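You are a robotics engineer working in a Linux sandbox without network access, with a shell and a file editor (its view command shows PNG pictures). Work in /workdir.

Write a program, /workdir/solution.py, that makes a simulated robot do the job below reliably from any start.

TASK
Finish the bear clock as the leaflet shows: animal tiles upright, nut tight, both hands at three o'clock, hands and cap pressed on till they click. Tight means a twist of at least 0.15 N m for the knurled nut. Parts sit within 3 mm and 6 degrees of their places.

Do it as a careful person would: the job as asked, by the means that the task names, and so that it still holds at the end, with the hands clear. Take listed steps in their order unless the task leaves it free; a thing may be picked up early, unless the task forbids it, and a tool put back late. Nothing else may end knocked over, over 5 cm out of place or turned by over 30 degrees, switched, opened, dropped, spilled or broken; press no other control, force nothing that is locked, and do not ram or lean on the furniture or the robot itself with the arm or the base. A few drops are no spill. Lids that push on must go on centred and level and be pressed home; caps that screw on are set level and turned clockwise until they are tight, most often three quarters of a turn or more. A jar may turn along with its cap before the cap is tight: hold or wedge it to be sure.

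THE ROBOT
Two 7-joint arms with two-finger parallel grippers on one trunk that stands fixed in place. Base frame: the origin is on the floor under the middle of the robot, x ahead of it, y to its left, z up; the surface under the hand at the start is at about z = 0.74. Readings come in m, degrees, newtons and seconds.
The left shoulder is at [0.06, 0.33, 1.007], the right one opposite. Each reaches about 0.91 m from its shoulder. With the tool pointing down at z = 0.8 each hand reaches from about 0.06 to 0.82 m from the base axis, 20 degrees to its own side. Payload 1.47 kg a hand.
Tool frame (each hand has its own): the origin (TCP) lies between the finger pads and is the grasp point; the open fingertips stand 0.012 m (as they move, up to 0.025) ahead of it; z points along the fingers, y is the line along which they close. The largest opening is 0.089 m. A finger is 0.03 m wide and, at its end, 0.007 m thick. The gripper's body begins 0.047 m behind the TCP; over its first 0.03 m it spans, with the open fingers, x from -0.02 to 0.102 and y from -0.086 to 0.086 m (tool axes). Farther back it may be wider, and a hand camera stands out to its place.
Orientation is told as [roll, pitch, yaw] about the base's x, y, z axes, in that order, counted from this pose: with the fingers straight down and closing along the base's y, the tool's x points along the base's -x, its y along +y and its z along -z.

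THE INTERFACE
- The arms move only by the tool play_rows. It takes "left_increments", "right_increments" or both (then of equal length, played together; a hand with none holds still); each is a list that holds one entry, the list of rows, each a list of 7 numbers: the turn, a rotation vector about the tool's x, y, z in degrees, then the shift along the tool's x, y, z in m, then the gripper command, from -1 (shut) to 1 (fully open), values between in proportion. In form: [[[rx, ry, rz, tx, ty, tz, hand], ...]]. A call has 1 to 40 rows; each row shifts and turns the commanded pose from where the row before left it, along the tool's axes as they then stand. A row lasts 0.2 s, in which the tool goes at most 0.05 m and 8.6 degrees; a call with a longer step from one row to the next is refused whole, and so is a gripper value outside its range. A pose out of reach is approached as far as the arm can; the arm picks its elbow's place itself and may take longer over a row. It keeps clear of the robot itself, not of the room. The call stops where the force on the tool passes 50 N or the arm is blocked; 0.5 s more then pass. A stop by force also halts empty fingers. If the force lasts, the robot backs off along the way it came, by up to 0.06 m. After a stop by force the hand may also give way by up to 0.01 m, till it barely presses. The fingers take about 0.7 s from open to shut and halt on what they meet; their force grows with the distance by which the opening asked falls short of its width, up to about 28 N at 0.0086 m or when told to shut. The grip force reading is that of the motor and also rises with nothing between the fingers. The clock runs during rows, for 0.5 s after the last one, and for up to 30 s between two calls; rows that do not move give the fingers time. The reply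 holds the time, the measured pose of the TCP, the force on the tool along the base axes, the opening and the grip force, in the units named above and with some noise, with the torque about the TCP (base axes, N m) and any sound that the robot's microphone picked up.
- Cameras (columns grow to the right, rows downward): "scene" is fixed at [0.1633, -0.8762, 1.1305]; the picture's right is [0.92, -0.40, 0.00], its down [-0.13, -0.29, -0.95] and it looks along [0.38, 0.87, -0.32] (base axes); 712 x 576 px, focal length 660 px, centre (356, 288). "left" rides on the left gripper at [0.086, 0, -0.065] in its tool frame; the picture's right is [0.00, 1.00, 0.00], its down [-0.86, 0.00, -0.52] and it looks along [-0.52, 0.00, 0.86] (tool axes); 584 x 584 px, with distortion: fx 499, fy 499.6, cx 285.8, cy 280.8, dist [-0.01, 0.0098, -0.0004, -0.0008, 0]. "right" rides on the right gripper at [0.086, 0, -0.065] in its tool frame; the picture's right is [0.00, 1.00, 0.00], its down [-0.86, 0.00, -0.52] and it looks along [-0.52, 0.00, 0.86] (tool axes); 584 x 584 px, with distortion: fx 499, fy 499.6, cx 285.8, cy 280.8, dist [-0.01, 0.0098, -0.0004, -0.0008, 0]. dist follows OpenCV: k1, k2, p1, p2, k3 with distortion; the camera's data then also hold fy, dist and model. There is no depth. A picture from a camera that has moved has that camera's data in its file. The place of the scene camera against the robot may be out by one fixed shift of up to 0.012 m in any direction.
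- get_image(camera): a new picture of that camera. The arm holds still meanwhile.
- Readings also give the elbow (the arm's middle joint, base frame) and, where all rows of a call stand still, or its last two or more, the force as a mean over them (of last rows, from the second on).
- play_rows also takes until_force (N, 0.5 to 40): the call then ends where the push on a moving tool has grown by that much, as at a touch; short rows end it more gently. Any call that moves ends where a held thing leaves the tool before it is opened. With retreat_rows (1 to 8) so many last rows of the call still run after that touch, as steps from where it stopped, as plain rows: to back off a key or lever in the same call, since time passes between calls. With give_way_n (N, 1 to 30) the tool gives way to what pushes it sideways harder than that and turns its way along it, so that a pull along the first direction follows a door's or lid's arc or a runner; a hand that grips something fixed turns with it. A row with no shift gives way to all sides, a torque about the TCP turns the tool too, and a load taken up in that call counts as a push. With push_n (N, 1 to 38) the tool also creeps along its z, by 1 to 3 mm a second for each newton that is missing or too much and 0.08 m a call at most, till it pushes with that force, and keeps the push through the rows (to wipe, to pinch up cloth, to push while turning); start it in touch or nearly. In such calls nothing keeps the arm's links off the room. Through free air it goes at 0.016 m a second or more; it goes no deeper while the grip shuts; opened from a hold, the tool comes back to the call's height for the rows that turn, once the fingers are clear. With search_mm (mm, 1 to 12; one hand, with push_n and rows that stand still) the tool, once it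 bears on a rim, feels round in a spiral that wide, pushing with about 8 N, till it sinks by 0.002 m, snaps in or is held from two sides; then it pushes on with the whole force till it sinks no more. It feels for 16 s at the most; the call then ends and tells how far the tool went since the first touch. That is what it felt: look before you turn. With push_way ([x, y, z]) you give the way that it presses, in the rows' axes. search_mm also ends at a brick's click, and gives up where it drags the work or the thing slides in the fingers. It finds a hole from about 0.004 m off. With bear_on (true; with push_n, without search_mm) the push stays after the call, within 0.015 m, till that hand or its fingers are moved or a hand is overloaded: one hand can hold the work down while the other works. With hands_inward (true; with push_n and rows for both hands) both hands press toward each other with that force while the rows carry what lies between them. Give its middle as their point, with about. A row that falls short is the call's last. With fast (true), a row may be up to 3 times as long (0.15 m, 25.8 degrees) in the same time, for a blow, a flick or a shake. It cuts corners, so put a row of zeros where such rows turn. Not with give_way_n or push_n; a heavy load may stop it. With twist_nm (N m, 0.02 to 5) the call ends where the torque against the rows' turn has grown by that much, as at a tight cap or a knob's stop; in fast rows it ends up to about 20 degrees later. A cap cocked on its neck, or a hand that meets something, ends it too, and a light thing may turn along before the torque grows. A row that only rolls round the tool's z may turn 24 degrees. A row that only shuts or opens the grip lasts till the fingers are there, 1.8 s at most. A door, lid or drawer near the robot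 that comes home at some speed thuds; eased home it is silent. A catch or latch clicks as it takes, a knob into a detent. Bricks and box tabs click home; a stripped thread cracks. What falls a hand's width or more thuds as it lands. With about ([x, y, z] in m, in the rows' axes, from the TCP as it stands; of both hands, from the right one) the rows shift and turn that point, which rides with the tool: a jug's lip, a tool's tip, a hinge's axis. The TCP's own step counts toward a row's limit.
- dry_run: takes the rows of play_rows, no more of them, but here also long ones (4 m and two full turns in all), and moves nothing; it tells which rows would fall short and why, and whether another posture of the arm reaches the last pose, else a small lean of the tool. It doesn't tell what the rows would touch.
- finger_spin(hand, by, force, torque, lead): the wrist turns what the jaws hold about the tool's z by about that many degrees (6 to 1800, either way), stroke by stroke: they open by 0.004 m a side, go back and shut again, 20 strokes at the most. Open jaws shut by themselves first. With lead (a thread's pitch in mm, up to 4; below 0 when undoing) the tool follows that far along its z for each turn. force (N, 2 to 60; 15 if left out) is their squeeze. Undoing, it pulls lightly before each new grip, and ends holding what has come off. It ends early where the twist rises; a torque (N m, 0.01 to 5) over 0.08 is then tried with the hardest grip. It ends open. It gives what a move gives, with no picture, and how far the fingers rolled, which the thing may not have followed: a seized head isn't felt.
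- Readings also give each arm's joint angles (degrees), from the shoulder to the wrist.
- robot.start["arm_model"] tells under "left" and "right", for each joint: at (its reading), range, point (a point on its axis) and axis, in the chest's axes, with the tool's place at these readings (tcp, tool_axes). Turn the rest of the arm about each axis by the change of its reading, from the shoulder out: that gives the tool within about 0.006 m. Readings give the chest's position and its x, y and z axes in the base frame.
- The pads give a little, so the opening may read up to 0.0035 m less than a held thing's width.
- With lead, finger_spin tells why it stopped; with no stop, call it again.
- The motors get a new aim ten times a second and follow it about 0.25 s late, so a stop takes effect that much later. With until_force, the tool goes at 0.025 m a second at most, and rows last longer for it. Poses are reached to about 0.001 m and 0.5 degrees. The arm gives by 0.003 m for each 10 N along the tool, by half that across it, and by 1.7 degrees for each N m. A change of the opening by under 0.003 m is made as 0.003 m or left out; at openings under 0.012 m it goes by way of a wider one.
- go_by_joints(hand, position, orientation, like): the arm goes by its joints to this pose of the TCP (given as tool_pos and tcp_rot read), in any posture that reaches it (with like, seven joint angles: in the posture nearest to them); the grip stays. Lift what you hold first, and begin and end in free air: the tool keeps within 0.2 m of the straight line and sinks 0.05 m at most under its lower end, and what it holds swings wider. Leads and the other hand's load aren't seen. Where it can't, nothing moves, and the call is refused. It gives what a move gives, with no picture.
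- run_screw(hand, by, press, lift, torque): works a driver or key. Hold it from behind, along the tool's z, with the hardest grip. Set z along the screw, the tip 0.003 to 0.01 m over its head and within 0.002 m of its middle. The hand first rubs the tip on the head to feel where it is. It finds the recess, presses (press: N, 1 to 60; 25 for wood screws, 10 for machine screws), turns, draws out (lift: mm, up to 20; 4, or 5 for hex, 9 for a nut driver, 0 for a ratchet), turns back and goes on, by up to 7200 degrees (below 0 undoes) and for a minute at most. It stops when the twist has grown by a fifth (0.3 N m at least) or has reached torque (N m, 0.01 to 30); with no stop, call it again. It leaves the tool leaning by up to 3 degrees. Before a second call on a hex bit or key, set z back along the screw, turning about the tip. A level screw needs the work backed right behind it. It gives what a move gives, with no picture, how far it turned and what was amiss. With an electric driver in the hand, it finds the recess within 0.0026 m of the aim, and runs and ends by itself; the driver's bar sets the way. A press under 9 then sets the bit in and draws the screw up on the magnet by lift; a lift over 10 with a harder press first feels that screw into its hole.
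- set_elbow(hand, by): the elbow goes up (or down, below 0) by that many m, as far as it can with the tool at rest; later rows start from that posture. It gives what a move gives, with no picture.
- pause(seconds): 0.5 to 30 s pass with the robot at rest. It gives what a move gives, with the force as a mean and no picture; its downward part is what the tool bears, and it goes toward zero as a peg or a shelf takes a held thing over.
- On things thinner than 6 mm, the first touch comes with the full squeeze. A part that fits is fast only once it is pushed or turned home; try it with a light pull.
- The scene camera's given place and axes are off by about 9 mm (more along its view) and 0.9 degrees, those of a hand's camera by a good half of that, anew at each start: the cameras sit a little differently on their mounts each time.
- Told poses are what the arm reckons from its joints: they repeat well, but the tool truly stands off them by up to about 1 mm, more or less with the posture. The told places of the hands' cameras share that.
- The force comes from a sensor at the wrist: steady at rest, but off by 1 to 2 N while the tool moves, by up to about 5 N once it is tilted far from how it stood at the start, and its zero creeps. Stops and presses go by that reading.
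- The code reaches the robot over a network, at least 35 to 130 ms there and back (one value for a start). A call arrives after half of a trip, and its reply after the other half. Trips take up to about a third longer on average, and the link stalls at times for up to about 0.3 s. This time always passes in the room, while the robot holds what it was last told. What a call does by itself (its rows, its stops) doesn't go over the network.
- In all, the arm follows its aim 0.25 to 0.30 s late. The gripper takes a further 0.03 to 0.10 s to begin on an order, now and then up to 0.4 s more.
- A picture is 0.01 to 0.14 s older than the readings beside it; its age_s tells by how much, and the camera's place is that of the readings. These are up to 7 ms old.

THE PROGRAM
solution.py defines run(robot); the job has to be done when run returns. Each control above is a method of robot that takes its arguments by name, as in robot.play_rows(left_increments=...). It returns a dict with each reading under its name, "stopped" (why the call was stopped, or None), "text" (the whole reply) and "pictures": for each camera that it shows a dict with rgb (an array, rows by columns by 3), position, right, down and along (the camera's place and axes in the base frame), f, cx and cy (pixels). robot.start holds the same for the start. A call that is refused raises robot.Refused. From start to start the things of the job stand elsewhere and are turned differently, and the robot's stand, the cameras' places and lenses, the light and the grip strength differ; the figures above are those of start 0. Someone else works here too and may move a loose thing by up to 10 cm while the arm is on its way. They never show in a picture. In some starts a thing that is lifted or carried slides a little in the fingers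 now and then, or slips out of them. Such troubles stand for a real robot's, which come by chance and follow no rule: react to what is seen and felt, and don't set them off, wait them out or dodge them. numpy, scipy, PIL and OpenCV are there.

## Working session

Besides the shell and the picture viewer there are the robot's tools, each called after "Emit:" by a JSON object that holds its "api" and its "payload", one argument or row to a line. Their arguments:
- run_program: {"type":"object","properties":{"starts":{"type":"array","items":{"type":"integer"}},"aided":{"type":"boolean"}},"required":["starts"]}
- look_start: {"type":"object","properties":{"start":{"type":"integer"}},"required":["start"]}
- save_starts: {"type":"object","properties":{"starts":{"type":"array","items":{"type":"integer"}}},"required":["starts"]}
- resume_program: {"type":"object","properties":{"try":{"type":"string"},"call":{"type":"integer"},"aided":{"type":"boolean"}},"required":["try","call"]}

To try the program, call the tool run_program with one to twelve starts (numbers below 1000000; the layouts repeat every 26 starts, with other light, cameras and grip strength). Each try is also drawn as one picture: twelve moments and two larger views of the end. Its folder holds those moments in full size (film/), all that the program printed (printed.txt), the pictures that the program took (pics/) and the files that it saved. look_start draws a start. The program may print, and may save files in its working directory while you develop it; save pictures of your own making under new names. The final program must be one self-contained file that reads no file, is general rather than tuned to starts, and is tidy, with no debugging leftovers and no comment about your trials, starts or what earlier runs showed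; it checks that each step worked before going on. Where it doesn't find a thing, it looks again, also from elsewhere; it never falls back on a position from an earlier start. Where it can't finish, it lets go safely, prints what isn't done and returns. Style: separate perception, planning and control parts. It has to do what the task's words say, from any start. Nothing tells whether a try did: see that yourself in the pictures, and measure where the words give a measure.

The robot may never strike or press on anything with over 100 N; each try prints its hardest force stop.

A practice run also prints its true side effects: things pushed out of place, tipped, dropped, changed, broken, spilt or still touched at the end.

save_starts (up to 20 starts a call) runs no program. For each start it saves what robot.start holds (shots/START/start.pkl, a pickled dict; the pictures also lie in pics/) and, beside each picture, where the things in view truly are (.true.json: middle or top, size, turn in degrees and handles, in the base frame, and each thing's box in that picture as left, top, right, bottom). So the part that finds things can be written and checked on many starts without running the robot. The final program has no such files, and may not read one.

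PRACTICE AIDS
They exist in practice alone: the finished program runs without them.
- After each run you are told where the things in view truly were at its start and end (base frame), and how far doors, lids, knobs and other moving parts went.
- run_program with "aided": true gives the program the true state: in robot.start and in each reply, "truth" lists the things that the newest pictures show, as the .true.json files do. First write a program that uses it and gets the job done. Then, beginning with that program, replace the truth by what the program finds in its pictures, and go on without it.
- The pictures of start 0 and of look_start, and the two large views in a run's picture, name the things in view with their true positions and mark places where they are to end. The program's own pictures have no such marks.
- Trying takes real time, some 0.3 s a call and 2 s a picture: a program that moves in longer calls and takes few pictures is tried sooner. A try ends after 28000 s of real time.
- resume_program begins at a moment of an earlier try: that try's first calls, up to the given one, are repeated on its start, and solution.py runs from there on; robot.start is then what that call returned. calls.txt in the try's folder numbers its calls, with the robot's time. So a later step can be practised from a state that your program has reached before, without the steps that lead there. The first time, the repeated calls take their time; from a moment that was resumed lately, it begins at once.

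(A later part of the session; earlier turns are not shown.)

```bash
cd /workdir && cat dev/src/00_head.py dev/src/10_models.py
```

```text
"""Assemble the bear clock as its leaflet shows.

Order of work: rosette, knurled nut, animal tiles, flower tiles, short hand, long hand, cap.
The file has five sections: geometry, models, perception, planning, and control.
Poses are 4x4 matrices in the base frame, lengths are in metres and angles in degrees.
"""
from collections import namedtuple
from contextlib import suppress
from dataclasses import dataclass, field, replace
from functools import lru_cache
from itertools import product, takewhile

import cv2
import numpy as np
from scipy.ndimage import gaussian_filter1d
from scipy.optimize import least_squares
from scipy.spatial.transform import Rotation

MM = 0.001


class Trouble(Exception):
    """A step did not work; the message says what was seen or felt."""


# ======================================================================================
# Geometry
# ======================================================================================

def frame(position=(0, 0, 0), rotation=np.eye(3)):
    pose = np.eye(4)
    pose[:3, :3] = rotation
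    pose[:3, 3] = position
    return pose


def turn(axis, degrees):
    return Rotation.from_euler(axis, degrees, degrees=True).as_matrix()


def flat_pose(x, y, z, yaw):
    return frame((x, y, z), turn("z", yaw))


def nudge(delta):
    """Pose from a shift and a rotation vector (radians)."""
    return frame(delta[:3], Rotation.from_rotvec(delta[3:]).as_matrix())


def inverse(pose):
    return frame(-pose[:3, :3].T @ pose[:3, 3], pose[:3, :3].T)


def apply(pose, points):
    return np.asarray(points) @ pose[:3, :3].T + pose[:3, 3]


def shifted(pose, x=0.0, y=0.0, z=0.0):
    return frame(pose[:3, 3] + (x, y, z), pose[:3, :3])


def yaw_of(pose):
    return float(np.degrees(np.arctan2(pose[1, 0], pose[0, 0])))


def lean_of(pose):
    return float(np.degrees(np.arccos(np.clip(pose[2, 2], -1, 1))))


def wrap(degrees, period=360.0):
    return (degrees + period / 2) % period - period / 2


def gap_between(a, b):
    """Distance of two poses seen from above."""
    return float(np.linalg.norm(a[:2, 3] - b[:2, 3]))


def angle_between(a, b):
    return float(np.degrees(Rotation.from_matrix(a[:3, :3].T @ b[:3, :3]).magnitude()))


def between(a, b, share):
    way = Rotation.from_matrix(a[:3, :3].T @ b[:3, :3]).as_rotvec()
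    return frame(a[:3, 3] + share * (b[:3, 3] - a[:3, 3]), a[:3, :3] @ Rotation.from_rotvec(share * way).as_matrix())


def paced(start, goal, stride=0.04, degrees=8.0):
    """One pose per row on the way to a goal, in even steps no longer than the stride and the angle."""
    count = 1 + int(max(np.linalg.norm(goal[:3, 3] - start[:3, 3]) / stride, angle_between(start, goal) / degrees))
    return [between(start, goal, (row + 1) / count) for row in range(count)]


def unit(vectors):
    return vectors / np.maximum(np.linalg.norm(vectors, axis=-1, keepdims=True), 1e-12)


def at_height(xy, z):
    xy = np.asarray(xy, float)
    return np.concatenate([xy, np.broadcast_to(z, xy.shape[:-1])[..., None]], -1)


def circle(radius, count):
    angles = np.linspace(0, 2 * np.pi, count, endpoint=False)
    return np.stack([np.cos(angles), np.sin(angles)], 1) * np.reshape(radius, (-1, 1))


def grid(xs, ys):
    return np.stack(np.meshgrid(xs, ys, indexing="ij"), -1)


def resample(polygon, count):
    """Evenly spaced points on a closed polygon, and the direction of travel at each."""
    steps = np.roll(polygon, -1, 0) - polygon
    lengths = np.linalg.norm(steps, axis=1)
    ends = np.cumsum(lengths)
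    along = (np.arange(count) + 0.5) * ends[-1] / count
    side = np.searchsorted(ends, along)
    share = 1 - (ends[side] - along) / lengths[side]
    return polygon[side] + steps[side] * share[:, None], unit(steps[side])


Box = namedtuple("Box", "pose low high corner", defaults=(0.0,))       # its upright edges are rounded by `corner`


def cylinder(pose, radius, bottom, top):
    return Box(pose, (-radius, -radius, bottom), (radius, radius, top), radius)


def distance_to(boxes, points):
    """Distance from each point to the nearest of the boxes; negative inside."""
    nearest = np.full(points.shape[:-1], np.inf)
    for box in boxes:
        low, high = np.array(box.low), np.array(box.high)
        beyond = np.abs(apply(inverse(box.pose), points) - (low + high) / 2) - (high - low) / 2
        x, y, z = beyond[..., 0] + box.corner, beyond[..., 1] + box.corner, beyond[..., 2]
        flat = np.hypot(np.maximum(x, 0), np.maximum(y, 0)) + np.minimum(np.maximum(x, y), 0) - box.corner
        nearest = np.minimum(nearest, np.hypot(np.maximum(flat, 0), np.maximum(z, 0)) + np.minimum(np.maximum(flat, z), 0))
    return nearest


def hidden_by(boxes, eye, points):
    """Which points have one of the boxes between them and the eye."""
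    hidden = np.zeros(points.shape[:-1], bool)
    for box in boxes:
        local = inverse(box.pose)
        start = apply(local, eye)
        way = apply(local, points) - start
        way[np.abs(way) < 1e-9] = 1e-9
        first, second = (np.array(box.low) - start) / way, (np.array(box.high) - start) / way
        enter, leave = np.minimum(first, second).max(-1), np.maximum(first, second).min(-1)
        hidden |= (enter < leave) & (enter < 1) & (leave > 0)
    return hidden


# ======================================================================================
# Models: the kit, its surroundings and the gripper
# ======================================================================================

TABLE_Z = 0.740

# The clock's frame lies in the middle of its top face, with x toward 12 o'clock.
CLOCK_HEIGHT = 0.030
CLOCK_RADIUS = 0.134
DIAL_RADIUS = 0.0799
DIAL_HEIGHT = 0.0004
POCKET_RING = 0.105
POCKET_HALF = 0.0153
POCKET_DEPTH = 0.005
SPINDLE_HEIGHT = 0.048
EARS = np.array([[0.108, 0.098], [0.108, -0.098]])
EAR_RADIUS = 0.025
NUMERALS = MM * np.array([                       # centres of the ink of 1 to 12
    (54.81, -31.91), (31.64, -55.28), (-0.10, -64.40), (-32.12, -55.96), (-55.23, -31.67), (-64.16, 0.36),
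    (-53.70, 31.97), (-32.06, 55.65), (0.25, 63.96), (31.88, 54.90), (55.00, 32.07), (63.71, -0.35)])

# The leaflet's frame lies under the middle of its lower edge, with x away from the robot.
LEAFLET_HALF_WIDTH = 0.210
LEAFLET_HEIGHT = 0.265
LEAFLET_SLOPE = 0.56                             # how far it leans back per unit of height

# The free part of the table around the clock, up to the walls and the neighbouring kit.
ROOM_AHEAD, ROOM_BEHIND, ROOM_LEFT, ROOM_RIGHT = 0.39, 0.39, 0.62, 0.57


def pocket_centre(hour):
    angle = np.radians(30 * hour)
    return POCKET_RING * np.array([np.cos(angle), -np.sin(angle)])


@dataclass(frozen=True)
class Kind:
    """A kind of part. Its frame lies in the middle of its foot; x is the picture's up or the hand's tip."""
    name: str
    shape: str
    colour: tuple
    width: float                                 # between the pads
    height: float
    symmetry: float                              # degrees after which it looks the same; 0 if round
    marks: tuple = ()                            # ellipses on a tile: x, y, half axes (mm), turn, colour
    hole: float = 0.0                            # radius
    blade: float = 0.0                           # from a hand's hub to its tip

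    @property
    def radius(self):
        return self.width * {"tile": 0.65, "rosette": 0.55}.get(self.shape, 0.52)


def both_sides(x, y, along, across, angle, colour):
    return (x, y, along, across, angle, colour), (x, -y, along, across, -angle, colour)


WHITE, BLACK, RED, ORANGE, CREAM = (225, 222, 220), (48, 44, 52), (215, 45, 65), (215, 140, 45), (205, 195, 175)
MARK_HEIGHT = 0.0146
FLOWER = (*both_sides(4.2, 4.2, 4.3, 3.35, 45, WHITE), *both_sides(-4.2, 4.2, 4.3, 3.35, -45, WHITE),
          (0, 0, 2.4, 2.4, 0, ORANGE))
HEN_FACE = (*both_sides(8.4, 4.0, 3.7, 2.6, 25, RED), (9.2, 0, 4.1, 2.5, 0, RED),
            *both_sides(-1.0, 5.5, 1.65, 1.45, 0, BLACK), *both_sides(-8.0, 1.2, 2.2, 1.25, 0, RED),
            *both_sides(-6.0, 10.0, 3.9, 2.6, -25, CREAM), (-3.5, 0, 2.4, 2.9, 0, ORANGE))
COW_FACE = (*both_sides(7.0, 10.0, 4.3, 3.2, 43, BLACK), *both_sides(9.5, 3.4, 2.3, 1.35, 15, CREAM),
            *both_sides(0.5, 4.6, 1.3, 1.1, 0, BLACK), (-6.5, 0, 4.0, 7.3, 0, (220, 195, 195)),
            *both_sides(-6.0, 2.65, 0.7, 0.65, 0, (110, 80, 80)))
PIGLET_FACE = (*both_sides(9.0, 9.0, 3.8, 3.3, 0, (228, 215, 222)), (9.0, 0, 1.65, 2.9, 0, (220, 125, 150)),
               *both_sides(1.0, 6.0, 1.3, 1.15, 0, BLACK), (-4.0, 0, 3.15, 4.3, 0, (205, 115, 140)),
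               *both_sides(-4.5, 1.7, 1.0, 0.7, 0, (140, 65, 80)))
PANDA_FACE = (*both_sides(1.0, 8.5, 4.2, 3.15, -55, BLACK), (-2.5, 0, 1.3, 1.85, 0, BLACK),
              (8.5, 0, 1.5, 1.1, 0, BLACK), *both_sides(8.0, 3.0, 1.1, 1.1, 0, BLACK),
              *both_sides(1.0, 7.6, 0.8, 0.8, 0, WHITE))


def tile_kind(name, colour, marks):
    return Kind(name, "tile", colour, 0.029, 0.014, 90 if marks is FLOWER else 360, marks)


HEN = tile_kind("hen tile", WHITE, HEN_FACE)
COW = tile_kind("cow tile", WHITE, COW_FACE)
PIGLET = tile_kind("piglet tile", (222, 182, 202), PIGLET_FACE)
PANDA = tile_kind("panda tile", WHITE, PANDA_FACE)
PINK = tile_kind("pink flower tile", (222, 125, 162), FLOWER)
YELLOW = tile_kind("yellow flower tile", (212, 180, 65), FLOWER)
BLUE = tile_kind("blue flower tile", (80, 135, 205), FLOWER)
GREEN = tile_kind("green flower tile", (88, 165, 108), FLOWER)
ROSETTE = Kind("rosette", "rosette", (225, 152, 178), 0.040, 0.009, 45, hole=0.0047)
NUT = Kind("knurled nut", "nut", (135, 100, 30), 0.024, 0.012, 30, hole=0.0043)
SHORT_HAND = Kind("short hand", "hand", (45, 65, 135), 0.016, 0.010, 360, hole=0.0032, blade=0.050)
LONG_HAND = Kind("long hand", "hand", (170, 45, 48), 0.016, 0.010, 360, hole=0.0024, blade=0.074)
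CAP = Kind("cap", "cap", (200, 165, 45), 0.014, 0.013, 0)
TILES = (HEN, COW, PIGLET, PANDA, PINK, YELLOW, BLUE, GREEN)
FITTINGS = (ROSETTE, LONG_HAND, SHORT_HAND, NUT, CAP)

Step = namedtuple("Step", "kind seat")           # the seat is the part's pose in the clock's frame


def in_pocket(kind, hour):
    return Step(kind, flat_pose(*pocket_centre(hour), -POCKET_DEPTH, 0))


def on_spindle(kind, height, yaw=0):
    return Step(kind, flat_pose(0, 0, height, yaw))


LEAFLET_STEPS = (
    on_spindle(ROSETTE, 0.0), on_spindle(NUT, 0.009),
    in_pocket(PANDA, 9), in_pocket(COW, 3), in_pocket(HEN, 12), in_pocket(PIGLET, 6),
    in_pocket(PINK, 1), in_pocket(YELLOW, 2), in_pocket(BLUE, 4), in_pocket(GREEN, 5),
    in_pocket(PINK, 7), in_pocket(YELLOW, 8), in_pocket(BLUE, 10), in_pocket(GREEN, 11),
    on_spindle(SHORT_HAND, 0.022, -90), on_spindle(LONG_HAND, 0.0325), on_spindle(CAP, 0.043))

# Contours are points with tangents that run anticlockwise round the thing, as the eye sees it.
Contour = namedtuple("Contour", "points tangents")


def joined(*contours):
    return Contour(np.concatenate([c.points for c in contours]), np.concatenate([c.tangents for c in contours]))


def selected(contour, keep):
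    return Contour(contour.points[keep], contour.tangents[keep])


def flat_contour(polygon, z, count):
    points, tangents = resample(polygon, count)
    return Contour(at_height(points, z), at_height(tangents, 0))


def prism_contours(polygon, bottom, top, count, eye):
    """The outline of an upright prism, and the near rim of its top."""
    rim = flat_contour(polygon, top, count)
    facing = np.cross(rim.tangents, eye - rim.points)[:, 2] < 0
    return Contour(at_height(rim.points[:, :2], np.where(facing, bottom, top)), rim.tangents), selected(rim, facing)


def convex_outline(cloud, count, eye):
    rays = unit(cloud - eye)
    along = unit(rays.mean(0))
    across = unit(np.cross(along, (0.31, 0.83, 0.46)))
    picture = np.stack([rays @ across, rays @ np.cross(across, along)], 1) / (rays @ along)[:, None]
    return Contour(*resample(cloud[cv2.convexHull(picture.astype(np.float32), returnPoints=False)[:, 0]], count))


def tile_cloud(half=0.0145, corner=0.0048, edge=0.0038, bottom=0.001, top=0.015):
    """Points on a tile's skin: rounded at its upright corners and round its top."""
    around = circle(1, 32) @ turn("z", 360 / 64)[:2, :2]
    rings = [at_height(np.sign(around) * (half - corner) + around * corner, bottom)]
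    for angle in np.radians(np.linspace(0, 90, 6)):
        ring = np.sign(around) * (half - corner) + around * (corner - edge * (1 - np.cos(angle)))
        rings.append(at_height(ring, top - edge * (1 - np.sin(angle))))
    return np.concatenate(rings)


TILE_CLOUD = tile_cloud()
CAP_CLOUD = MM * np.concatenate([at_height(circle(r, 36), z) for r, z in
                                 ((7, 0), *((r, 13.3 - 3.8 * (r / 7) ** 2) for r in (7, 6, 5, 4, 3, 2, 1)))])


def body_of(kind):
    """Outline from above, bottom and top of the rosette, the nut's knurl or a hand's hub."""
    angles = np.linspace(0, 2 * np.pi, 192, endpoint=False)
    if kind is ROSETTE:
        return circle(0.0189 + 0.0029 * np.cos(4 * angles) ** 2, 192), 0.0005, kind.height
    if kind is NUT:
        return circle(0.0113 + 0.0016 * np.cos(6 * angles) ** 2, 192), 0.0032, kind.height
    return circle(kind.width / 2, 192), 0.0, kind.height


def blade_of(kind):
    """Outline from above, bottom and top of a hand's blade."""
    shoulder = kind.blade - 0.014
    outline = np.array([(0.0075, -0.00405), (shoulder, -0.006), (kind.blade, 0), (shoulder, 0.006), (0.0075, 0.00405)])
    return outline, 0.0 if kind is SHORT_HAND else 0.0015, 0.0021


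def mark_outline(mark):
    x, y, along, across, angle, _ = mark
    return MM * ((circle(1, 24) * (along, across)) @ turn("z", angle)[:2, :2].T + (x, y))


def covered_by_mark(points, mark):
    x, y, along, across, angle, _ = mark
    local = (points[:, :2] / MM - (x, y)) @ turn("z", angle)[:2, :2]
    return np.hypot(local[:, 0] / (along + 0.5), local[:, 1] / (across + 0.5)) < 1


@lru_cache(None)
def face_contour(marks):
    """The free edges of the larger marks on a tile."""
    marks = [mark for mark in marks if min(mark[2:4]) > 1.0]
    contours = []
    for mark in marks:
        contour = flat_contour(mark_outline(mark), MARK_HEIGHT, int(4 + 2 * (mark[2] + mark[3])))
        for other in marks:
            if other is not mark:
                contour = selected(contour, ~covered_by_mark(contour.points, other))
        contours.append(contour)
    return joined(*contours)


def behind_hub(kind, eye, points):
    hidden = np.zeros(len(points), bool)
    for z in np.linspace(0.002, kind.height, 5):
        crossing = points + (eye - points) * ((z - points[:, 2]) / (eye[2] - points[:, 2]))[:, None]
        hidden |= np.linalg.norm(crossing[:, :2], axis=1) < kind.width / 2 + MM
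    return hidden


def part_contours(kind, eye):
    """A part's outline and the edges inside it, for an eye given in the part's frame."""
    if kind.shape == "tile":
        return convex_outline(TILE_CLOUD, 72, eye), face_contour(kind.marks)
    if kind.shape == "cap":
        outline = convex_outline(CAP_CLOUD, 60, eye)
        return outline, selected(outline, slice(0))
    outline, rim = prism_contours(*body_of(kind), 48 if kind.blade else 96, eye)
    hole = flat_contour(circle(kind.hole, 32), kind.height, 24)
    if kind.blade:
        blade, _ = prism_contours(*blade_of(kind), 70, eye)
        root = (outline.points[:, 0] > 0) & (np.abs(outline.points[:, 1]) < 0.005) & (outline.points[:, 2] < MM)
        outline = joined(selected(outline, ~root), selected(blade, ~behind_hub(kind, eye, blade.points)))
    return outline, joined(rim, hole)


def part_boxes(kind, pose, margin=0.0015):
    half = (kind.width / 2 if kind.shape == "tile" else kind.radius) + margin
    boxes = [Box(pose, (-half, -half, 0), (half, half, kind.height + margin), 0.004 if kind.shape == "tile" else half)]
    if kind.blade:
        boxes.append(Box(pose, (0, -0.006 - margin, 0), (kind.blade + margin, 0.006 + margin, 0.002 + margin)))
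    return boxes


FULL_OPENING = 0.089
PAD_HALF_WIDTH = 0.015
CAMERA_PLACE = np.array([0.086, 0, -0.065])
CAMERA_VIEW = np.array([-0.517, 0, 0.856])


def fingertip_reach(opening):
    """How far the fingertips stand ahead of the TCP."""
    return float(np.interp(opening, (0, 0.018, 0.029, 0.036, 0.0446, 0.067, 0.089),
                           (0.0245, 0.025, 0.0248, 0.0244, 0.0236, 0.0193, 0.0122)))


def finger_boxes(tool, opening, margin=0.0012):
    tip, inner = fingertip_reach(opening), opening / 2 - margin
    boxes = []
    for half, thick, front, back in ((0.015, 0.007, 0, 0.042), (0.010, 0.014, 0.008, 0.045), (0.014, 0.045, 0.040, 0.08)):
        for near, far in ((inner, inner + thick + 2 * margin), (-inner - thick - 2 * margin, -inner)):
            boxes.append(Box(tool, (-half - margin, near, tip - back), (half + margin, far, tip - front + margin)))
    return boxes
```

```bash
cd /workdir && cat dev/src/20_perception.py
```

```text
# ======================================================================================
# Perception
# ======================================================================================

Sighting = namedtuple("Sighting", "kind pose quality")
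Matches = namedtuple("Matches", "points normals pixels weights")


class View:
    """One picture of a hand camera, with the camera's pose and what blocks its sight."""

    def __init__(self, picture, mount, tool, opening):
        self.rgb = np.asarray(picture["rgb"], np.float32)
        self.told = camera_pose(picture)
        self.pose = self.told @ mount
        self.tool = tool
        self.fingers = finger_boxes(tool, opening)
        self.focal = np.array([picture["f"], picture.get("fy", picture["f"])], float)
        self.centre = np.array([picture["cx"], picture["cy"]], float)
        self.distortion = np.array(picture.get("dist", np.zeros(5)), float)

    @property
    def eye(self):
        return self.pose[:3, 3]

    def project(self, points):
        local = (points - self.eye) @ self.pose[:3, :3]
        depth = np.maximum(local[..., 2], 1e-3)
        x, y = np.clip(local[..., 0] / depth, -2, 2), np.clip(local[..., 1] / depth, -2, 2)
        k1, k2, p1, p2, k3 = self.distortion
        r2 = np.minimum(x * x + y * y, 1.5)
        radial = 1 + r2 * (k1 + r2 * (k2 + r2 * k3))
        return self.centre + self.focal * np.stack([x * radial + 2 * p1 * x * y + p2 * (r2 + 2 * x * x),
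                                                    y * radial + 2 * p2 * x * y + p1 * (r2 + 2 * y * y)], -1)

    def sees(self, points, blockers=(), border=4):
        pixels = self.project(points)
        inside = ((pixels > border) & (pixels < np.array(self.rgb.shape[1::-1]) - 1 - border)).all(-1)
        return inside & ~hidden_by([*self.fingers, *blockers], self.eye, points)

    def colours_at(self, points):
        return sample(self.rgb, self.project(points))

    def pixels_per_metre(self, point):
        return self.focal[0] / max((point - self.eye) @ self.pose[:3, 2], 0.02)

    def trace(self, contour, pose):
        """Pixels of a contour and its outward normals in the picture."""
        pixels = self.project(apply(pose, contour.points))
        along = unit(self.project(apply(pose, contour.points + 1e-4 * contour.tangents)) - pixels)
        return pixels, np.stack([-along[:, 1], along[:, 0]], 1)


def camera_pose(picture):
    axes = np.array([picture["right"], picture["down"], picture["along"]], float).T
    return frame(picture["position"], Rotation.from_matrix(axes).as_matrix())


def sample(image, pixels):
    """Interpolated values of an image at an array of pixels."""
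    shape = pixels.shape[:-1]
    flat = pixels.reshape(-1, 2).astype(np.float32)
    count = len(flat)
    flat = np.concatenate([flat, np.zeros((-count % 512 + 512, 2), np.float32)]).reshape(-1, 512, 2)
    values = cv2.remap(image, flat, None, cv2.INTER_LINEAR, borderMode=cv2.BORDER_REPLICATE)
    return values.reshape(-1, *image.shape[2:])[:count].reshape(*shape, *image.shape[2:])


def log_colour(rgb):
    return np.log(np.asarray(rgb, np.float32) + 8)


def chroma(logs):
    return np.stack([logs[..., 0] - logs[..., 1], logs[..., 2] - logs[..., 1]], -1)


# ---- Fitting a model's edges to a picture ---------------------------------------------

def match_edges(view, contour, pose, reach, blockers=()):
    """For each visible contour point, the clearest edge within `reach` pixels along its normal."""
    contour = selected(contour, view.sees(apply(pose, contour.points), blockers))
    pixels, normals = view.trace(contour, pose)
    steps = np.arange(-2 * (int(reach) + 3), 2 * (int(reach) + 3) + 1) / 2
    line = pixels[:, None] + normals[:, None] * steps[:, None]
    aside = (normals[:, ::-1] * (1, -1))[:, None]
    profile = sum(sample(view.rgb, line + k * aside) for k in (-1, 0, 1)) / 3
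    slope = np.linalg.norm(gaussian_filter1d(profile, 1.6, axis=1, order=1), axis=2)
    contrast = slope / (gaussian_filter1d(profile.mean(2), 4, axis=1) + 25)
    peaks = np.zeros_like(slope)
    peaks[:, 1:-1] = (slope[:, 1:-1] >= slope[:, :-2]) & (slope[:, 1:-1] > slope[:, 2:])
    merit = peaks * np.sqrt(contrast) * np.exp(-0.5 * (steps / reach) ** 2) * (np.abs(steps) <= reach + 0.5)
    best = np.clip(merit.argmax(1), 1, len(steps) - 2)
    rows = np.arange(len(best))
    before, top, after = slope[rows, best - 1], slope[rows, best], slope[rows, best + 1]
    offset = steps[best] + 0.25 * (before - after) / np.minimum(before - 2 * top + after, -1e-6)
    weights = np.clip((contrast[rows, best] - 0.008) / 0.025, 0, 1) * (merit[rows, best] > 0)
    return Matches(contour.points, normals, pixels + normals * np.clip(offset, -reach - 1, reach + 1)[:, None], weights)


def align(view, guess, match, spread, reaches, axes=np.eye(4)):
    """The pose near `guess` that best explains the matches, and the share of them that agree with it.

    `spread` tells how far the guess may be off: three shifts (mm) and three turns (degrees), along
    and about `axes`, which are given in the thing's own frame.
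    """
    spread = np.concatenate([MM * np.array(spread[:3]), np.radians(spread[3:])])
    pivot, back, delta = guess @ axes, inverse(axes), np.zeros(6)
    for reach in reaches:
        found = match(pivot @ nudge(delta) @ back, reach)
        if len(found.points) < 12:
            return guess, 0.0

        def misfit(d):
            return ((view.project(apply(pivot @ nudge(d) @ back, found.points)) - found.pixels) * found.normals).sum(1)

        error = misfit(delta)
        slopes = np.stack([(misfit(delta + 1e-5 * axis) - error) / 1e-5 for axis in np.eye(6)], 1)
        for _ in range(5):
            weighted = slopes.T * (found.weights / (1 + (error / (0.5 * reach)) ** 2) ** 2)
            step = -np.linalg.solve(weighted @ slopes + np.diag(spread ** -2), weighted @ error + delta / spread ** 2)
            delta = delta + step
            error = error + slopes @ step
    return pivot @ nudge(delta) @ back, float(np.mean(np.minimum(found.weights, 1) * (np.abs(error) < 1.0)))


# ---- The clock ------------------------------------------------------------------------

def spot_clock(view):
    """Rough pose of the clock from its wooden ring and pale dial, or None. Its 12 is the far numeral."""
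    cell = 0.002
    xy = grid(np.arange(0.25, 1.05, cell), np.arange(-0.45, 0.45, cell))
    points = at_height(xy, TABLE_Z + CLOCK_HEIGHT)
    tint = chroma(log_colour(view.colours_at(points)))
    seen = view.sees(points)
    tint -= np.median(tint[seen & (np.linalg.norm(tint, axis=-1) < 0.25)], 0)
    wood = (((tint[..., 0] > 0.12) & (tint[..., 1] < -0.10)) * 2.0 - 1) * seen
    radius = np.linalg.norm(grid(*[np.arange(-75, 76) * cell] * 2), axis=-1)
    pattern = np.select([radius < DIAL_RADIUS, radius < CLOCK_RADIUS, radius < 0.15], [-1.0, 1.0, -1.0])
    score = cv2.filter2D(wood, -1, pattern / np.abs(pattern).sum(), borderType=cv2.BORDER_CONSTANT)
    if score.max() < 0.5:
        return None
    centre = points[np.unravel_index(score.argmax(), score.shape)]
    poses = [flat_pose(*centre, yaw) for yaw in np.arange(-15, 15, 0.5)]
    ink = at_height((NUMERALS[:, None] + circle(0.0025, 8)).reshape(-1, 2), 0)
    return min(poses, key=lambda pose: log_colour(view.colours_at(apply(pose, ink))).mean())


def match_numerals(view, pose, blockers):
    """The centre of the ink of each numeral that is wholly in sight."""
    patch = grid(*[np.arange(-0.0125, 0.0126, 0.0003)] * 2).reshape(-1, 2)
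    patch = patch[np.linalg.norm(patch, axis=1) < 0.0125]
    rim = np.linalg.norm(patch, axis=1) > 0.0115
    basis = at_height(patch, 1.0)
    points, pixels = [], []
    for centre in at_height(NUMERALS, DIAL_HEIGHT):
        area = apply(pose, centre + at_height(patch, 0))
        if not view.sees(area[rim][::8], blockers, border=1).all():
            continue
        grey = view.colours_at(area).mean(1)
        paper = grey > 0.85 * np.percentile(grey, 70)
        grey = grey / (basis @ np.linalg.lstsq(basis[paper], grey[paper], rcond=None)[0])
        ink = np.clip(0.85 - grey, 0, None)
        if grey[rim].min() > 0.75 and ink.mean() > 0.01:
            points += [centre] * 2
            pixels += [view.project(ink @ area / ink.sum())] * 2
    count = len(points)
    return Matches(np.reshape(points, (-1, 3)), np.tile(np.eye(2), (count // 2, 1)), np.reshape(pixels, (-1, 2)),
                   np.full(count, 12.0))


def clock_contour():
    square = np.array([(1, -1), (1, 1), (-1, 1), (-1, -1)]) * POCKET_HALF
    pockets = [flat_contour(pocket_centre(hour) + square, 0, 24) for hour in range(12)]
    return joined(flat_contour(circle(DIAL_RADIUS, 360), DIAL_HEIGHT, 120), *pockets)


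CLOCK_CONTOUR = clock_contour()


def fit_clock(view, guess, blockers, rough=False):
    """The clock's exact pose in this view, or None. `rough` allows for a poor guess and camera pose."""
    scale = view.pixels_per_metre(guess[:3, 3]) * MM

    def match(pose, reach):
        edges = match_edges(view, CLOCK_CONTOUR, pose, reach, blockers)
        return Matches(*map(np.concatenate, zip(edges, match_numerals(view, pose, blockers))))

    if rough:
        guess, _ = align(view, guess, lambda pose, reach: match_edges(
            view, selected(CLOCK_CONTOUR, slice(120)), pose, reach, blockers),
            (8, 8, 4, 0.3, 0.3, 1), (10 * scale, 5 * scale))
        pose, quality = align(view, guess, match, (4, 4, 5, 1, 1, 2), (4 * scale, 2 * scale, 3, 2, 1.5))
    else:
        pose, quality = align(view, guess, match, (1.5, 1.5, 0.7, 0.1, 0.1, 0.3), (2 * scale, 3, 1.5))
    return pose if quality > 0.45 else None


def calibrate(shots):
    """How the camera sits on its mount, and the clock's pose, from (told camera pose, clock in the camera) pairs."""
    probe = at_height(circle(0.1, 4), 0)

    def unpack(x):
        return nudge(x[:6]), flat_pose(x[6], x[7], x[8], np.degrees(x[9]))

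    def misfit(x):
        mount, clock = unpack(x)
        errors = [apply(told @ mount @ seen, probe) - apply(clock, probe) for told, seen in shots]
        priors = [x[:3] / 0.005, x[3:6] / 0.01, [(x[8] - TABLE_Z - CLOCK_HEIGHT) / 0.0003]]
        return np.concatenate([np.ravel(errors) / 0.0004, *priors])

    first = shots[0][0] @ shots[0][1]
    result = least_squares(misfit, np.r_[np.zeros(6), first[:3, 3], np.radians(yaw_of(first))], x_scale=1e-3)
    return (*unpack(result.x), float(np.abs(result.fun[:-7]).max() * 0.0004))


# ---- The leaflet ----------------------------------------------------------------------

def find_leaflet(views, clock):
    """The leaflet's pose from the line on the table where its bright, warm paper begins, or None."""
    cell, band = 0.002, 3
    ahead, aside = np.arange(0.06, 0.34, cell), np.arange(-0.38, 0.38, cell)
    table = apply(clock, at_height(grid(ahead, aside), -CLOCK_HEIGHT))
    blockers = [Box(clock, (-0.135, -0.135, -CLOCK_HEIGHT), (0.135, 0.135, 0.002))]
    total, count = np.zeros((2, *table.shape[:2]), np.float32)
    for view in views:
        paper = cv2.blur(log_colour(view.colours_at(table)) @ np.float32([1.5, 0.5, -1]), (3, 3))
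        seen = view.sees(table, blockers)
        seen &= np.roll(seen, band, 0) & np.roll(seen, -band, 0)
        total += np.clip((np.roll(paper, -band, 0) - np.roll(paper, band, 0) - 0.08) / 0.2, 0, 1) * seen
        count += seen
    edge = np.where(count > 0, total / np.maximum(count, 1) - 0.4, 0).astype(np.float32)
    lines = np.array(list(product(np.arange(0.12, 0.28, cell), np.arange(-15, 15.1, 0.5))))
    rows = (lines[:, :1] - np.tan(np.radians(lines[:, 1:])) * aside - ahead[0]) / cell
    along = sample(edge, np.stack(np.broadcast_arrays(np.arange(len(aside)), rows), -1))
    scores = cv2.blur(along, (int(2 * LEAFLET_HALF_WIDTH / cell), 1), borderType=cv2.BORDER_CONSTANT)
    line, middle = np.unravel_index(scores.argmax(), scores.shape)
    if scores.max() < 0.15:
        return None
    return clock @ flat_pose(ahead[0] + cell * (rows[line, middle] - 1), aside[middle], -CLOCK_HEIGHT, lines[line, 1])


# ---- The parts ------------------------------------------------------------------------

TABLE_TINT = np.array([-0.04, 0.08], np.float32)
FACE_CELL = 0.00075
FACE_GRID = grid(*[np.arange(-18, 19) * FACE_CELL] * 2)
FACE_MASK = np.linalg.norm(FACE_GRID, axis=-1) < 0.0132


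def likeness(tint, kind, least=0.2):
    """From 0 to 1, how well tints (taken against the table's) agree with a kind's colour."""
    own = chroma(log_colour(kind.colour)) - TABLE_TINT
    along = tint @ own / (own @ own)
    aside = np.abs(tint @ (own[::-1] * (1, -1))) / (own @ own)
    return np.clip((along - least - 1.5 * aside) / 0.25, 0, 1).astype(np.float32)


def normalised(patches):
    """Face patches as unit vectors, without their mean colour and the slope of the light."""
    basis = np.linalg.qr(at_height(FACE_GRID[FACE_MASK], 1.0))[0].astype(np.float32)
    patches = patches - (patches @ basis) @ basis.T
    return unit(patches.reshape(len(patches), -1))


@lru_cache(None)
def face_patterns():
    """Every tile's face at every tenth degree: the labels (kind, yaw) and the normalised patches."""
    labels, patches = [], []
    for kind in TILES:
        canvas = np.full((300, 300, 3), kind.colour, np.float32)
        for mark in kind.marks:
            cv2.fillPoly(canvas, [np.round(mark_outline(mark) * 1e4 + 150).astype(np.int32)], mark[-1])
        canvas = cv2.GaussianBlur(canvas, None, 7)
        for yaw in range(0, int(kind.symmetry), 10):
            labels.append((kind, yaw))
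            patches.append(log_colour(sample(canvas, FACE_GRID[FACE_MASK] @ turn("z", yaw)[:2, :2] * 1e4 + 150)).T)
    return labels, normalised(np.array(patches))


def read_face(view, place, reach=8):
    """The tile whose face best matches the picture near a place (the pose of a foot)."""
    size = FACE_GRID.shape[0]
    xy = grid(*[np.arange(-(size // 2) - reach, size // 2 + reach + 1) * FACE_CELL] * 2)
    blur = max(0.3, 0.5 * FACE_CELL * view.pixels_per_metre(place[:3, 3]))
    pixels = view.project(apply(place, at_height(xy, MARK_HEIGHT)))
    logs = log_colour(sample(cv2.GaussianBlur(view.rgb, None, blur), pixels))
    windows = np.lib.stride_tricks.sliding_window_view(logs, (size, size), axis=(0, 1))[..., FACE_MASK]
    labels, patterns = face_patterns()
    scores = normalised(windows.reshape(-1, *windows.shape[2:])) @ patterns.T
    spot, label = np.unravel_index(scores.argmax(), scores.shape)
    x, y = (np.array(divmod(spot, 2 * reach + 1)) - reach) * FACE_CELL
    kind, yaw = labels[label]
    return Sighting(kind, place @ flat_pose(x, y, 0, yaw), float(scores.max()))


def search_outline(view, mask, kind, place, reach):
    """The pose near a place at which a part's outline best encloses its colour in `mask`."""
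    best = Sighting(kind, place, -1.0)
    shifts = at_height(grid(*[np.arange(-reach, reach + 1e-6, 0.0012)] * 2).reshape(-1, 2), 0)
    moved = view.project(apply(place, shifts)) - view.project(place[:3, 3])
< truncated lines 301-302 >
..., 4):
        pose = place @ flat_pose(0, 0, 0, yaw) @ frame((-0.4 * kind.blade, 0, 0))
        outline, _ = part_contours(kind, apply(inverse(pose), view.eye))
        pixels, normals = view.trace(outline, pose)
        pixels = pixels + moved[:, None]
        scores = (sample(mask, pixels - band * normals) - sample(mask, pixels + band * normals)).mean(1)
        if scores.max() > best.quality:
            best = Sighting(kind, shifted(pose, *(place[:3, :3] @ shifts[scores.argmax()])), float(scores.max()))
    return best


def fit_part(view, kind, guess, spread, blockers=(), reach=0.0015, axes=np.eye(4)):
    """A part's exact pose near a guess, with the share of its edges that were found."""
    def match(pose, pixels):
        return match_edges(view, joined(*part_contours(kind, apply(inverse(pose), view.eye))), pose, pixels, blockers)

    first = max(2.5, reach * view.pixels_per_metre(guess[:3, 3]))
    return Sighting(kind, *align(view, guess, match, spread, np.geomspace(first, 1.5, 4), axes))


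def share_in_sight(view, part):
    outline, _ = part_contours(part.kind, apply(inverse(part.pose), view.eye))
    return view.sees(apply(part.pose, outline.points)).mean()


def best_fit(view, kind, guesses, spread, **options):
    """Of the fits from several guesses, the one that most edges speak for."""
    fits = [fit_part(view, kind, guess, spread, **options) for guess in guesses]
    return max(fits, key=lambda fit: (fit.quality - 0.55) * (0.3 + share_in_sight(view, fit)))


RESTING = (3, 3, 0.2, 0.1, 0.1, 8)               # spread of a part that lies on a known surface
ASLANT = (4, 4, 4, 8, 8, 8)                      # spread of one that may lie anyhow


def peaks_of(image, size, least):
    smooth = cv2.GaussianBlur(cv2.blur(image, (size, size)), None, 2)
    spots = np.argwhere((smooth >= cv2.dilate(smooth, np.ones((size, size)))) & (smooth > least))
    kept = []
    for spot in spots:
        if all(np.linalg.norm(spot - other) > size for other in kept):
            kept.append(spot)
    return [tuple(spot) for spot in kept]


def find_parts(view, xs, ys, free):
    """All parts that lie on the table within the ranges xs, ys. `free` tells which points show bare table."""
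    cell = 0.0015
    points = at_height(grid(np.arange(*xs, cell), np.arange(*ys, cell)), TABLE_Z + 0.009)
    seen = view.sees(points) & free(points)
    if seen.sum() < 400:
        return []
    logs = log_colour(cv2.GaussianBlur(view.rgb, None, 0.7))
    top = sample(logs, view.project(points))
    table = np.median(top[seen], 0)
    top = np.where(seen[..., None], top, table)
    light = cv2.medianBlur(np.clip(40 * top.mean(-1), 0, 255).astype(np.uint8), 41) / 40
    tint = chroma(top - table)
    striking = np.maximum(np.clip((np.linalg.norm(tint, axis=-1) - 0.15) / 0.1, 0, 1),
                          np.clip((top.mean(-1) - light - 0.12) / 0.15, 0, 1)).astype(np.float32)
    found = []

    def accept(sighting):
        sighting = fit_part(view, sighting.kind, sighting.pose, RESTING)
        if sighting.quality > 0.5 and share_in_sight(view, sighting) > 0.85:
            found.append(sighting)

    def unclaimed(point):
        return not any(hidden_by(part_boxes(s.kind, s.pose), view.eye, point[None])[0] for s in found)

    for spot in peaks_of(striking, 15, 0.45):
        face = read_face(view, frame(toward_eye(view, points[spot], TABLE_Z + 0.011) * (1, 1, 0) + (0, 0, TABLE_Z)))
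        if face.quality > 0.6 and unclaimed(points[spot]):
            accept(face)
    for kind in FITTINGS:
        mask = likeness(chroma(logs - table), kind)
        size = int((0.6 * kind.blade or kind.width) / cell) | 1
        for spot in peaks_of(likeness(tint, kind), size, 0.1 if kind.blade else 0.4):
            if unclaimed(points[spot]):
                middle = toward_eye(view, points[spot], TABLE_Z + (0.003 if kind.blade else kind.height / 2))
                place = frame((*middle[:2], TABLE_Z))
                outline = search_outline(view, mask, kind, place, 0.004 + 0.25 * kind.blade)
                if outline.quality > 0.55:
                    accept(outline)
    return found


def find_stray(view, kind, places, table_colour, blockers):
    """A part that has fallen near one of the places and may lie higher, lower or aslant there, or None."""
    if kind.shape == "tile":
        hints = [hint for hint in (read_face(view, frame(place)) for place in places) if hint.kind is kind]
    else:
        mask = likeness(chroma(log_colour(cv2.GaussianBlur(view.rgb, None, 0.7)) - table_colour), kind, least=0.45)
        share = sample(mask, view.project(places[:, None] + at_height(circle((0.002, 0.006) * 8, 16), 0.004))).mean(1)
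        hints = [search_outline(view, mask, kind, frame(places[best]), 0.006 + 0.25 * kind.blade)
                 for best in np.argsort(-share)[:4] if share[best] > 0.2]
    fits = []
    for hint in sorted(hints, key=lambda hint: -hint.quality)[:2]:
        middle = apply(hint.pose, (0, 0, kind.height / 2))
        for rise, lean in product((-0.005, 0, 0.006, 0.013, 0.022, 0.033, 0.044), ((0, 0), *circle(np.radians(20), 6))):
            centre = frame(toward_eye(view, middle, middle[2] + rise), hint.pose[:3, :3]) @ nudge((0, 0, 0, *lean, 0))
            fits.append(fit_part(view, kind, centre @ frame((0, 0, -kind.height / 2)), ASLANT, blockers, reach=0.002))
    best = max(fits, key=lambda fit: fit.quality, default=None)
    return best if best and best.quality > 0.6 else None


def toward_eye(view, point, z):
    """The point at height z on the line of sight through a point."""
    return point + (view.eye - point) * (z - point[..., 2:]) / (view.eye[2] - point[..., 2:])


def spun(kind, pose):
    """A pose and, for a part that can spin on its hub or its knurl, the turns of it that are worth a try."""
    turns = {"hand": range(-60, 61, 6), "nut": (-10, 0, 10)}.get(kind.shape, (0,))
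    return [pose @ flat_pose(0, 0, 0, yaw) for yaw in turns]


def fit_held(view, kind, held):
    """Where a part is in the fingers, given where it was. Between the pads it can only slide, pitch and spin."""
    across = unit(inverse(held)[:3, 1] * (1, 1, 0))
    axes = frame((0, 0, kind.height / 2), np.array([np.cross(across, (0, 0, 1)), across, (0, 0, 1)]).T)
    spin = 4 if kind.shape in ("hand", "nut") else 1
    best = best_fit(view, kind, spun(kind, view.tool @ held), (1.0, 0.6, 0.5, 0.3, 1.5, spin), axes=axes)
    if best.quality < 0.75:
        starts = [view.tool @ shifted(held, x=slide, z=slide) @ axes @ frame(rotation=turn("y", pitch)) @ inverse(axes)
                  for slide in np.arange(-0.0075, 0.008, 0.0015) for pitch in (-16, 0, 16)]
        slid = best_fit(view, kind, starts, (4, 0.6, 4, 0.3, 8, spin), axes=axes)
        slid = best_fit(view, kind, spun(kind, slid.pose), (2, 0.6, 2, 0.3, 3, spin), axes=axes)
        best = slid if slid.quality > best.quality + 0.25 else best
    return best._replace(pose=inverse(view.tool) @ best.pose)


def lies_on_table(pose):
    return abs(pose[2, 3] - TABLE_Z) < 0.002 and lean_of(pose) < 4


def nearest_twin(kind, pose, reference):
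    """The same resting pose of a symmetric part, told with the turn nearest to the reference's."""
    off = yaw_of(inverse(reference) @ pose)
    return pose @ flat_pose(0, 0, 0, (wrap(off, kind.symmetry) if kind.symmetry else 0) - off)


# ---- What is known of the table -------------------------------------------------------

@dataclass
class Scene:
    clock: np.ndarray
    middle: np.ndarray = None                    # where the clock stood at first; the room is told from there
    leaflet: np.ndarray = None
    loose: list = field(default_factory=list)    # sightings of the parts that lie about
    done: list = field(default_factory=list)     # steps whose part is in its place
    tried: list = field(default_factory=list)    # tool poses of grasps that have failed

    def walls(self):
        x, y = self.clock[:2, 3] if self.middle is None else self.middle
        return [Box(frame(), (x + ROOM_AHEAD, -2, 0), (2, 2, 2)), Box(frame(), (-2, y + ROOM_LEFT, 0), (2, 2, 2)),
                Box(frame(), (-2, -2, 0), (2, y - ROOM_RIGHT, TABLE_Z + 0.08))]

    def leaflet_box(self):
        """The leaflet or, until it is found, all the space in which it may stand."""
        half = LEAFLET_HALF_WIDTH if self.leaflet is not None else 0.31
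        foot = self.leaflet if self.leaflet is not None else frame((*self.clock[:2, 3] + (0.14, 0), TABLE_Z))
        sheet = foot @ frame(rotation=turn("y", np.degrees(np.arctan(LEAFLET_SLOPE))))
        return Box(sheet, (-0.003, -half, 0), (0.2, half, LEAFLET_HEIGHT * np.hypot(1, LEAFLET_SLOPE)))

    def clock_body(self):
        ears = [cylinder(self.clock @ frame((*ear, 0)), EAR_RADIUS, -CLOCK_HEIGHT, 0) for ear in EARS]
        return [cylinder(self.clock, CLOCK_RADIUS, -CLOCK_HEIGHT, 0), *ears]

    def on_clock(self, margin=0.0015):
        parts = [box for step in self.done for box in part_boxes(step.kind, self.clock @ step.seat, margin)]
        return [cylinder(self.clock, 0.003 + margin, 0, SPINDLE_HEIGHT), *parts]

    def obstacles(self, apart_from=None):
        """All that an arm could run into; the table comes first."""
        parts = [box for part in self.loose if part is not apart_from for box in part_boxes(part.kind, part.pose, 0)]
        return [Box(frame(), (-2, -2, 0), (2, 2, TABLE_Z)), *self.walls(), self.leaflet_box(),
                *self.clock_body(), *self.on_clock(0), *parts]

    def surface_at(self, xy):
        """The height of the clock's top where it stands, and the table's elsewhere."""
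        return np.where(distance_to(self.clock_body(), at_height(xy, TABLE_Z + 0.01)) < 0, self.clock[2, 3], TABLE_Z)

    def lacking(self, kind):
        """How many parts of a kind are neither in their places nor known to lie about."""
        return sum(step.kind is kind for step in LEAFLET_STEPS) - sum(known.kind is kind for known in self.done + self.loose)

    def is_threaded(self, kind, pose):
        """Whether a part at this pose has the spindle in its hole."""
        return kind.shape != "tile" and gap_between(pose, self.clock) < 0.004 and pose[2, 3] < self.clock[2, 3] + SPINDLE_HEIGHT

    def shows_table(self, view, points):
        leaflet = [] if self.leaflet is None else [self.leaflet_box()]
        solid = [*self.walls(), *leaflet, *self.clock_body()]
        return ((distance_to(solid, points) > 0.003) & ~hidden_by(leaflet, view.eye, points)
                & (distance_to(solid, toward_eye(view, points, self.clock[2, 3])) > 0.002))

    def note_clock(self, view, guess=None, blockers=()):
        """Bring the clock's pose up to date from a picture. Returns its pose as this picture has it, or None."""
        guess, blockers = self.clock if guess is None else guess, [*self.on_clock(), *blockers]
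        for rough in (False, True):
            clock = fit_clock(view, guess, blockers, rough)
            if clock is not None:
                self.clock = flat_pose(*clock[:2, 3], self.clock[2, 3], yaw_of(clock))
                return clock
        return None

    def note_parts(self, view):
        """Bring the list of the parts on the table up to date from a picture."""
        x, y = self.middle
        found = find_parts(view, (x - ROOM_BEHIND, x + ROOM_AHEAD), (y - ROOM_RIGHT, y + ROOM_LEFT),
                           lambda points: self.shows_table(view, points))
        for old in self.loose:
            if any(gap_between(old.pose, new.pose) < 0.015 for new in found):
                continue
            around = apply(old.pose, at_height(circle(old.kind.radius + 0.004, 12), 0.005))
            in_sight = view.sees(around).all() and self.shows_table(view, around).all()
            if in_sight and lies_on_table(old.pose) and view.pixels_per_metre(around[0]) > 1200:
                old = fit_part(view, old.kind, old.pose, RESTING)
                if old.quality < 0.5:
                    continue
            found.append(old)
        self.loose = found

    def note_stray(self, view, kind, near):
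        """If a part of this kind is lacking, look for it on the clock and among the other things near a spot."""
        if self.lacking(kind) <= 0:
            return
        spots = (near + grid(*[np.arange(-0.14, 0.141, 0.01)] * 2)).reshape(-1, 2)
        places = at_height(spots, self.surface_at(spots))
        table = places[view.sees(places) & self.shows_table(view, places)]
        table_colour = np.median(log_colour(view.colours_at(table)), 0) if len(table) > 30 else self.table_colour(view)
        known = [(step.kind, self.clock @ step.seat) for step in self.done] + [part[:2] for part in self.loose]
        twins = [box for other, pose in known if other is kind for box in part_boxes(other, pose)]
        free = distance_to([*self.walls(), self.leaflet_box(), *twins], places + (0, 0, 0.005)) > 0.006
        stray = find_stray(view, kind, places[free & view.sees(places + (0, 0, 0.01), border=25)], table_colour, [])
        if stray and distance_to(twins, stray.pose[None, :3, 3])[0] > 0.002:
            self.loose.append(stray)

    def table_colour(self, view):
        dial = apply(self.clock, at_height(circle(0.045, 40), 0))
        return np.median(log_colour(view.colours_at(dial)), 0)

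    def claim(self, view, part):
        """Strike a part off the loose ones, and tell its exact pose from a close picture."""
        self.loose = [other for other in self.loose if other is not part]
        self.note_parts(view)
        seen = [other for other in self.loose if other.kind is part.kind and gap_between(other.pose, part.pose) < 0.005]
        flat = lies_on_table(part.pose)
        fit = seen[0] if seen and flat else fit_part(view, part.kind, part.pose, RESTING if flat else ASLANT, reach=0.002)
        pose = nearest_twin(part.kind, fit.pose, part.pose)
        if fit.quality < 0.5 or angle_between(pose, part.pose) > 10:
            raise Trouble("it no longer lies as it did")
        self.loose = [other for other in self.loose if not any(other is same for same in seen)]
        return flat_pose(*pose[:2, 3], TABLE_Z, yaw_of(pose)) if flat else pose

    def is_seated(self, view, kind, seat, degrees):
        """Whether a picture shows a part in its seat, which is given in the clock's frame."""
        clock = self.note_clock(view, blockers=part_boxes(kind, self.clock @ seat))
        if clock is None:
            return False
        seat = clock @ seat
        part = best_fit(view, kind, spun(kind, seat), (2, 2, 2, 1, 1, 8))
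        _rec(view, "part", kind.name, part.pose, part.quality)
        _log("   SEATED", kind.name, _d(seat, part.pose), round(part.quality, 2))
        turned = 0 if kind in (NUT, CAP) else angle_between(seat, part.pose)
        sure = part.quality > (0.65 if kind.blade else 0.5) and share_in_sight(view, part) > 0.75
        return sure and np.linalg.norm(part.pose[:3, 3] - seat[:3, 3]) < 0.0025 and turned < degrees
```

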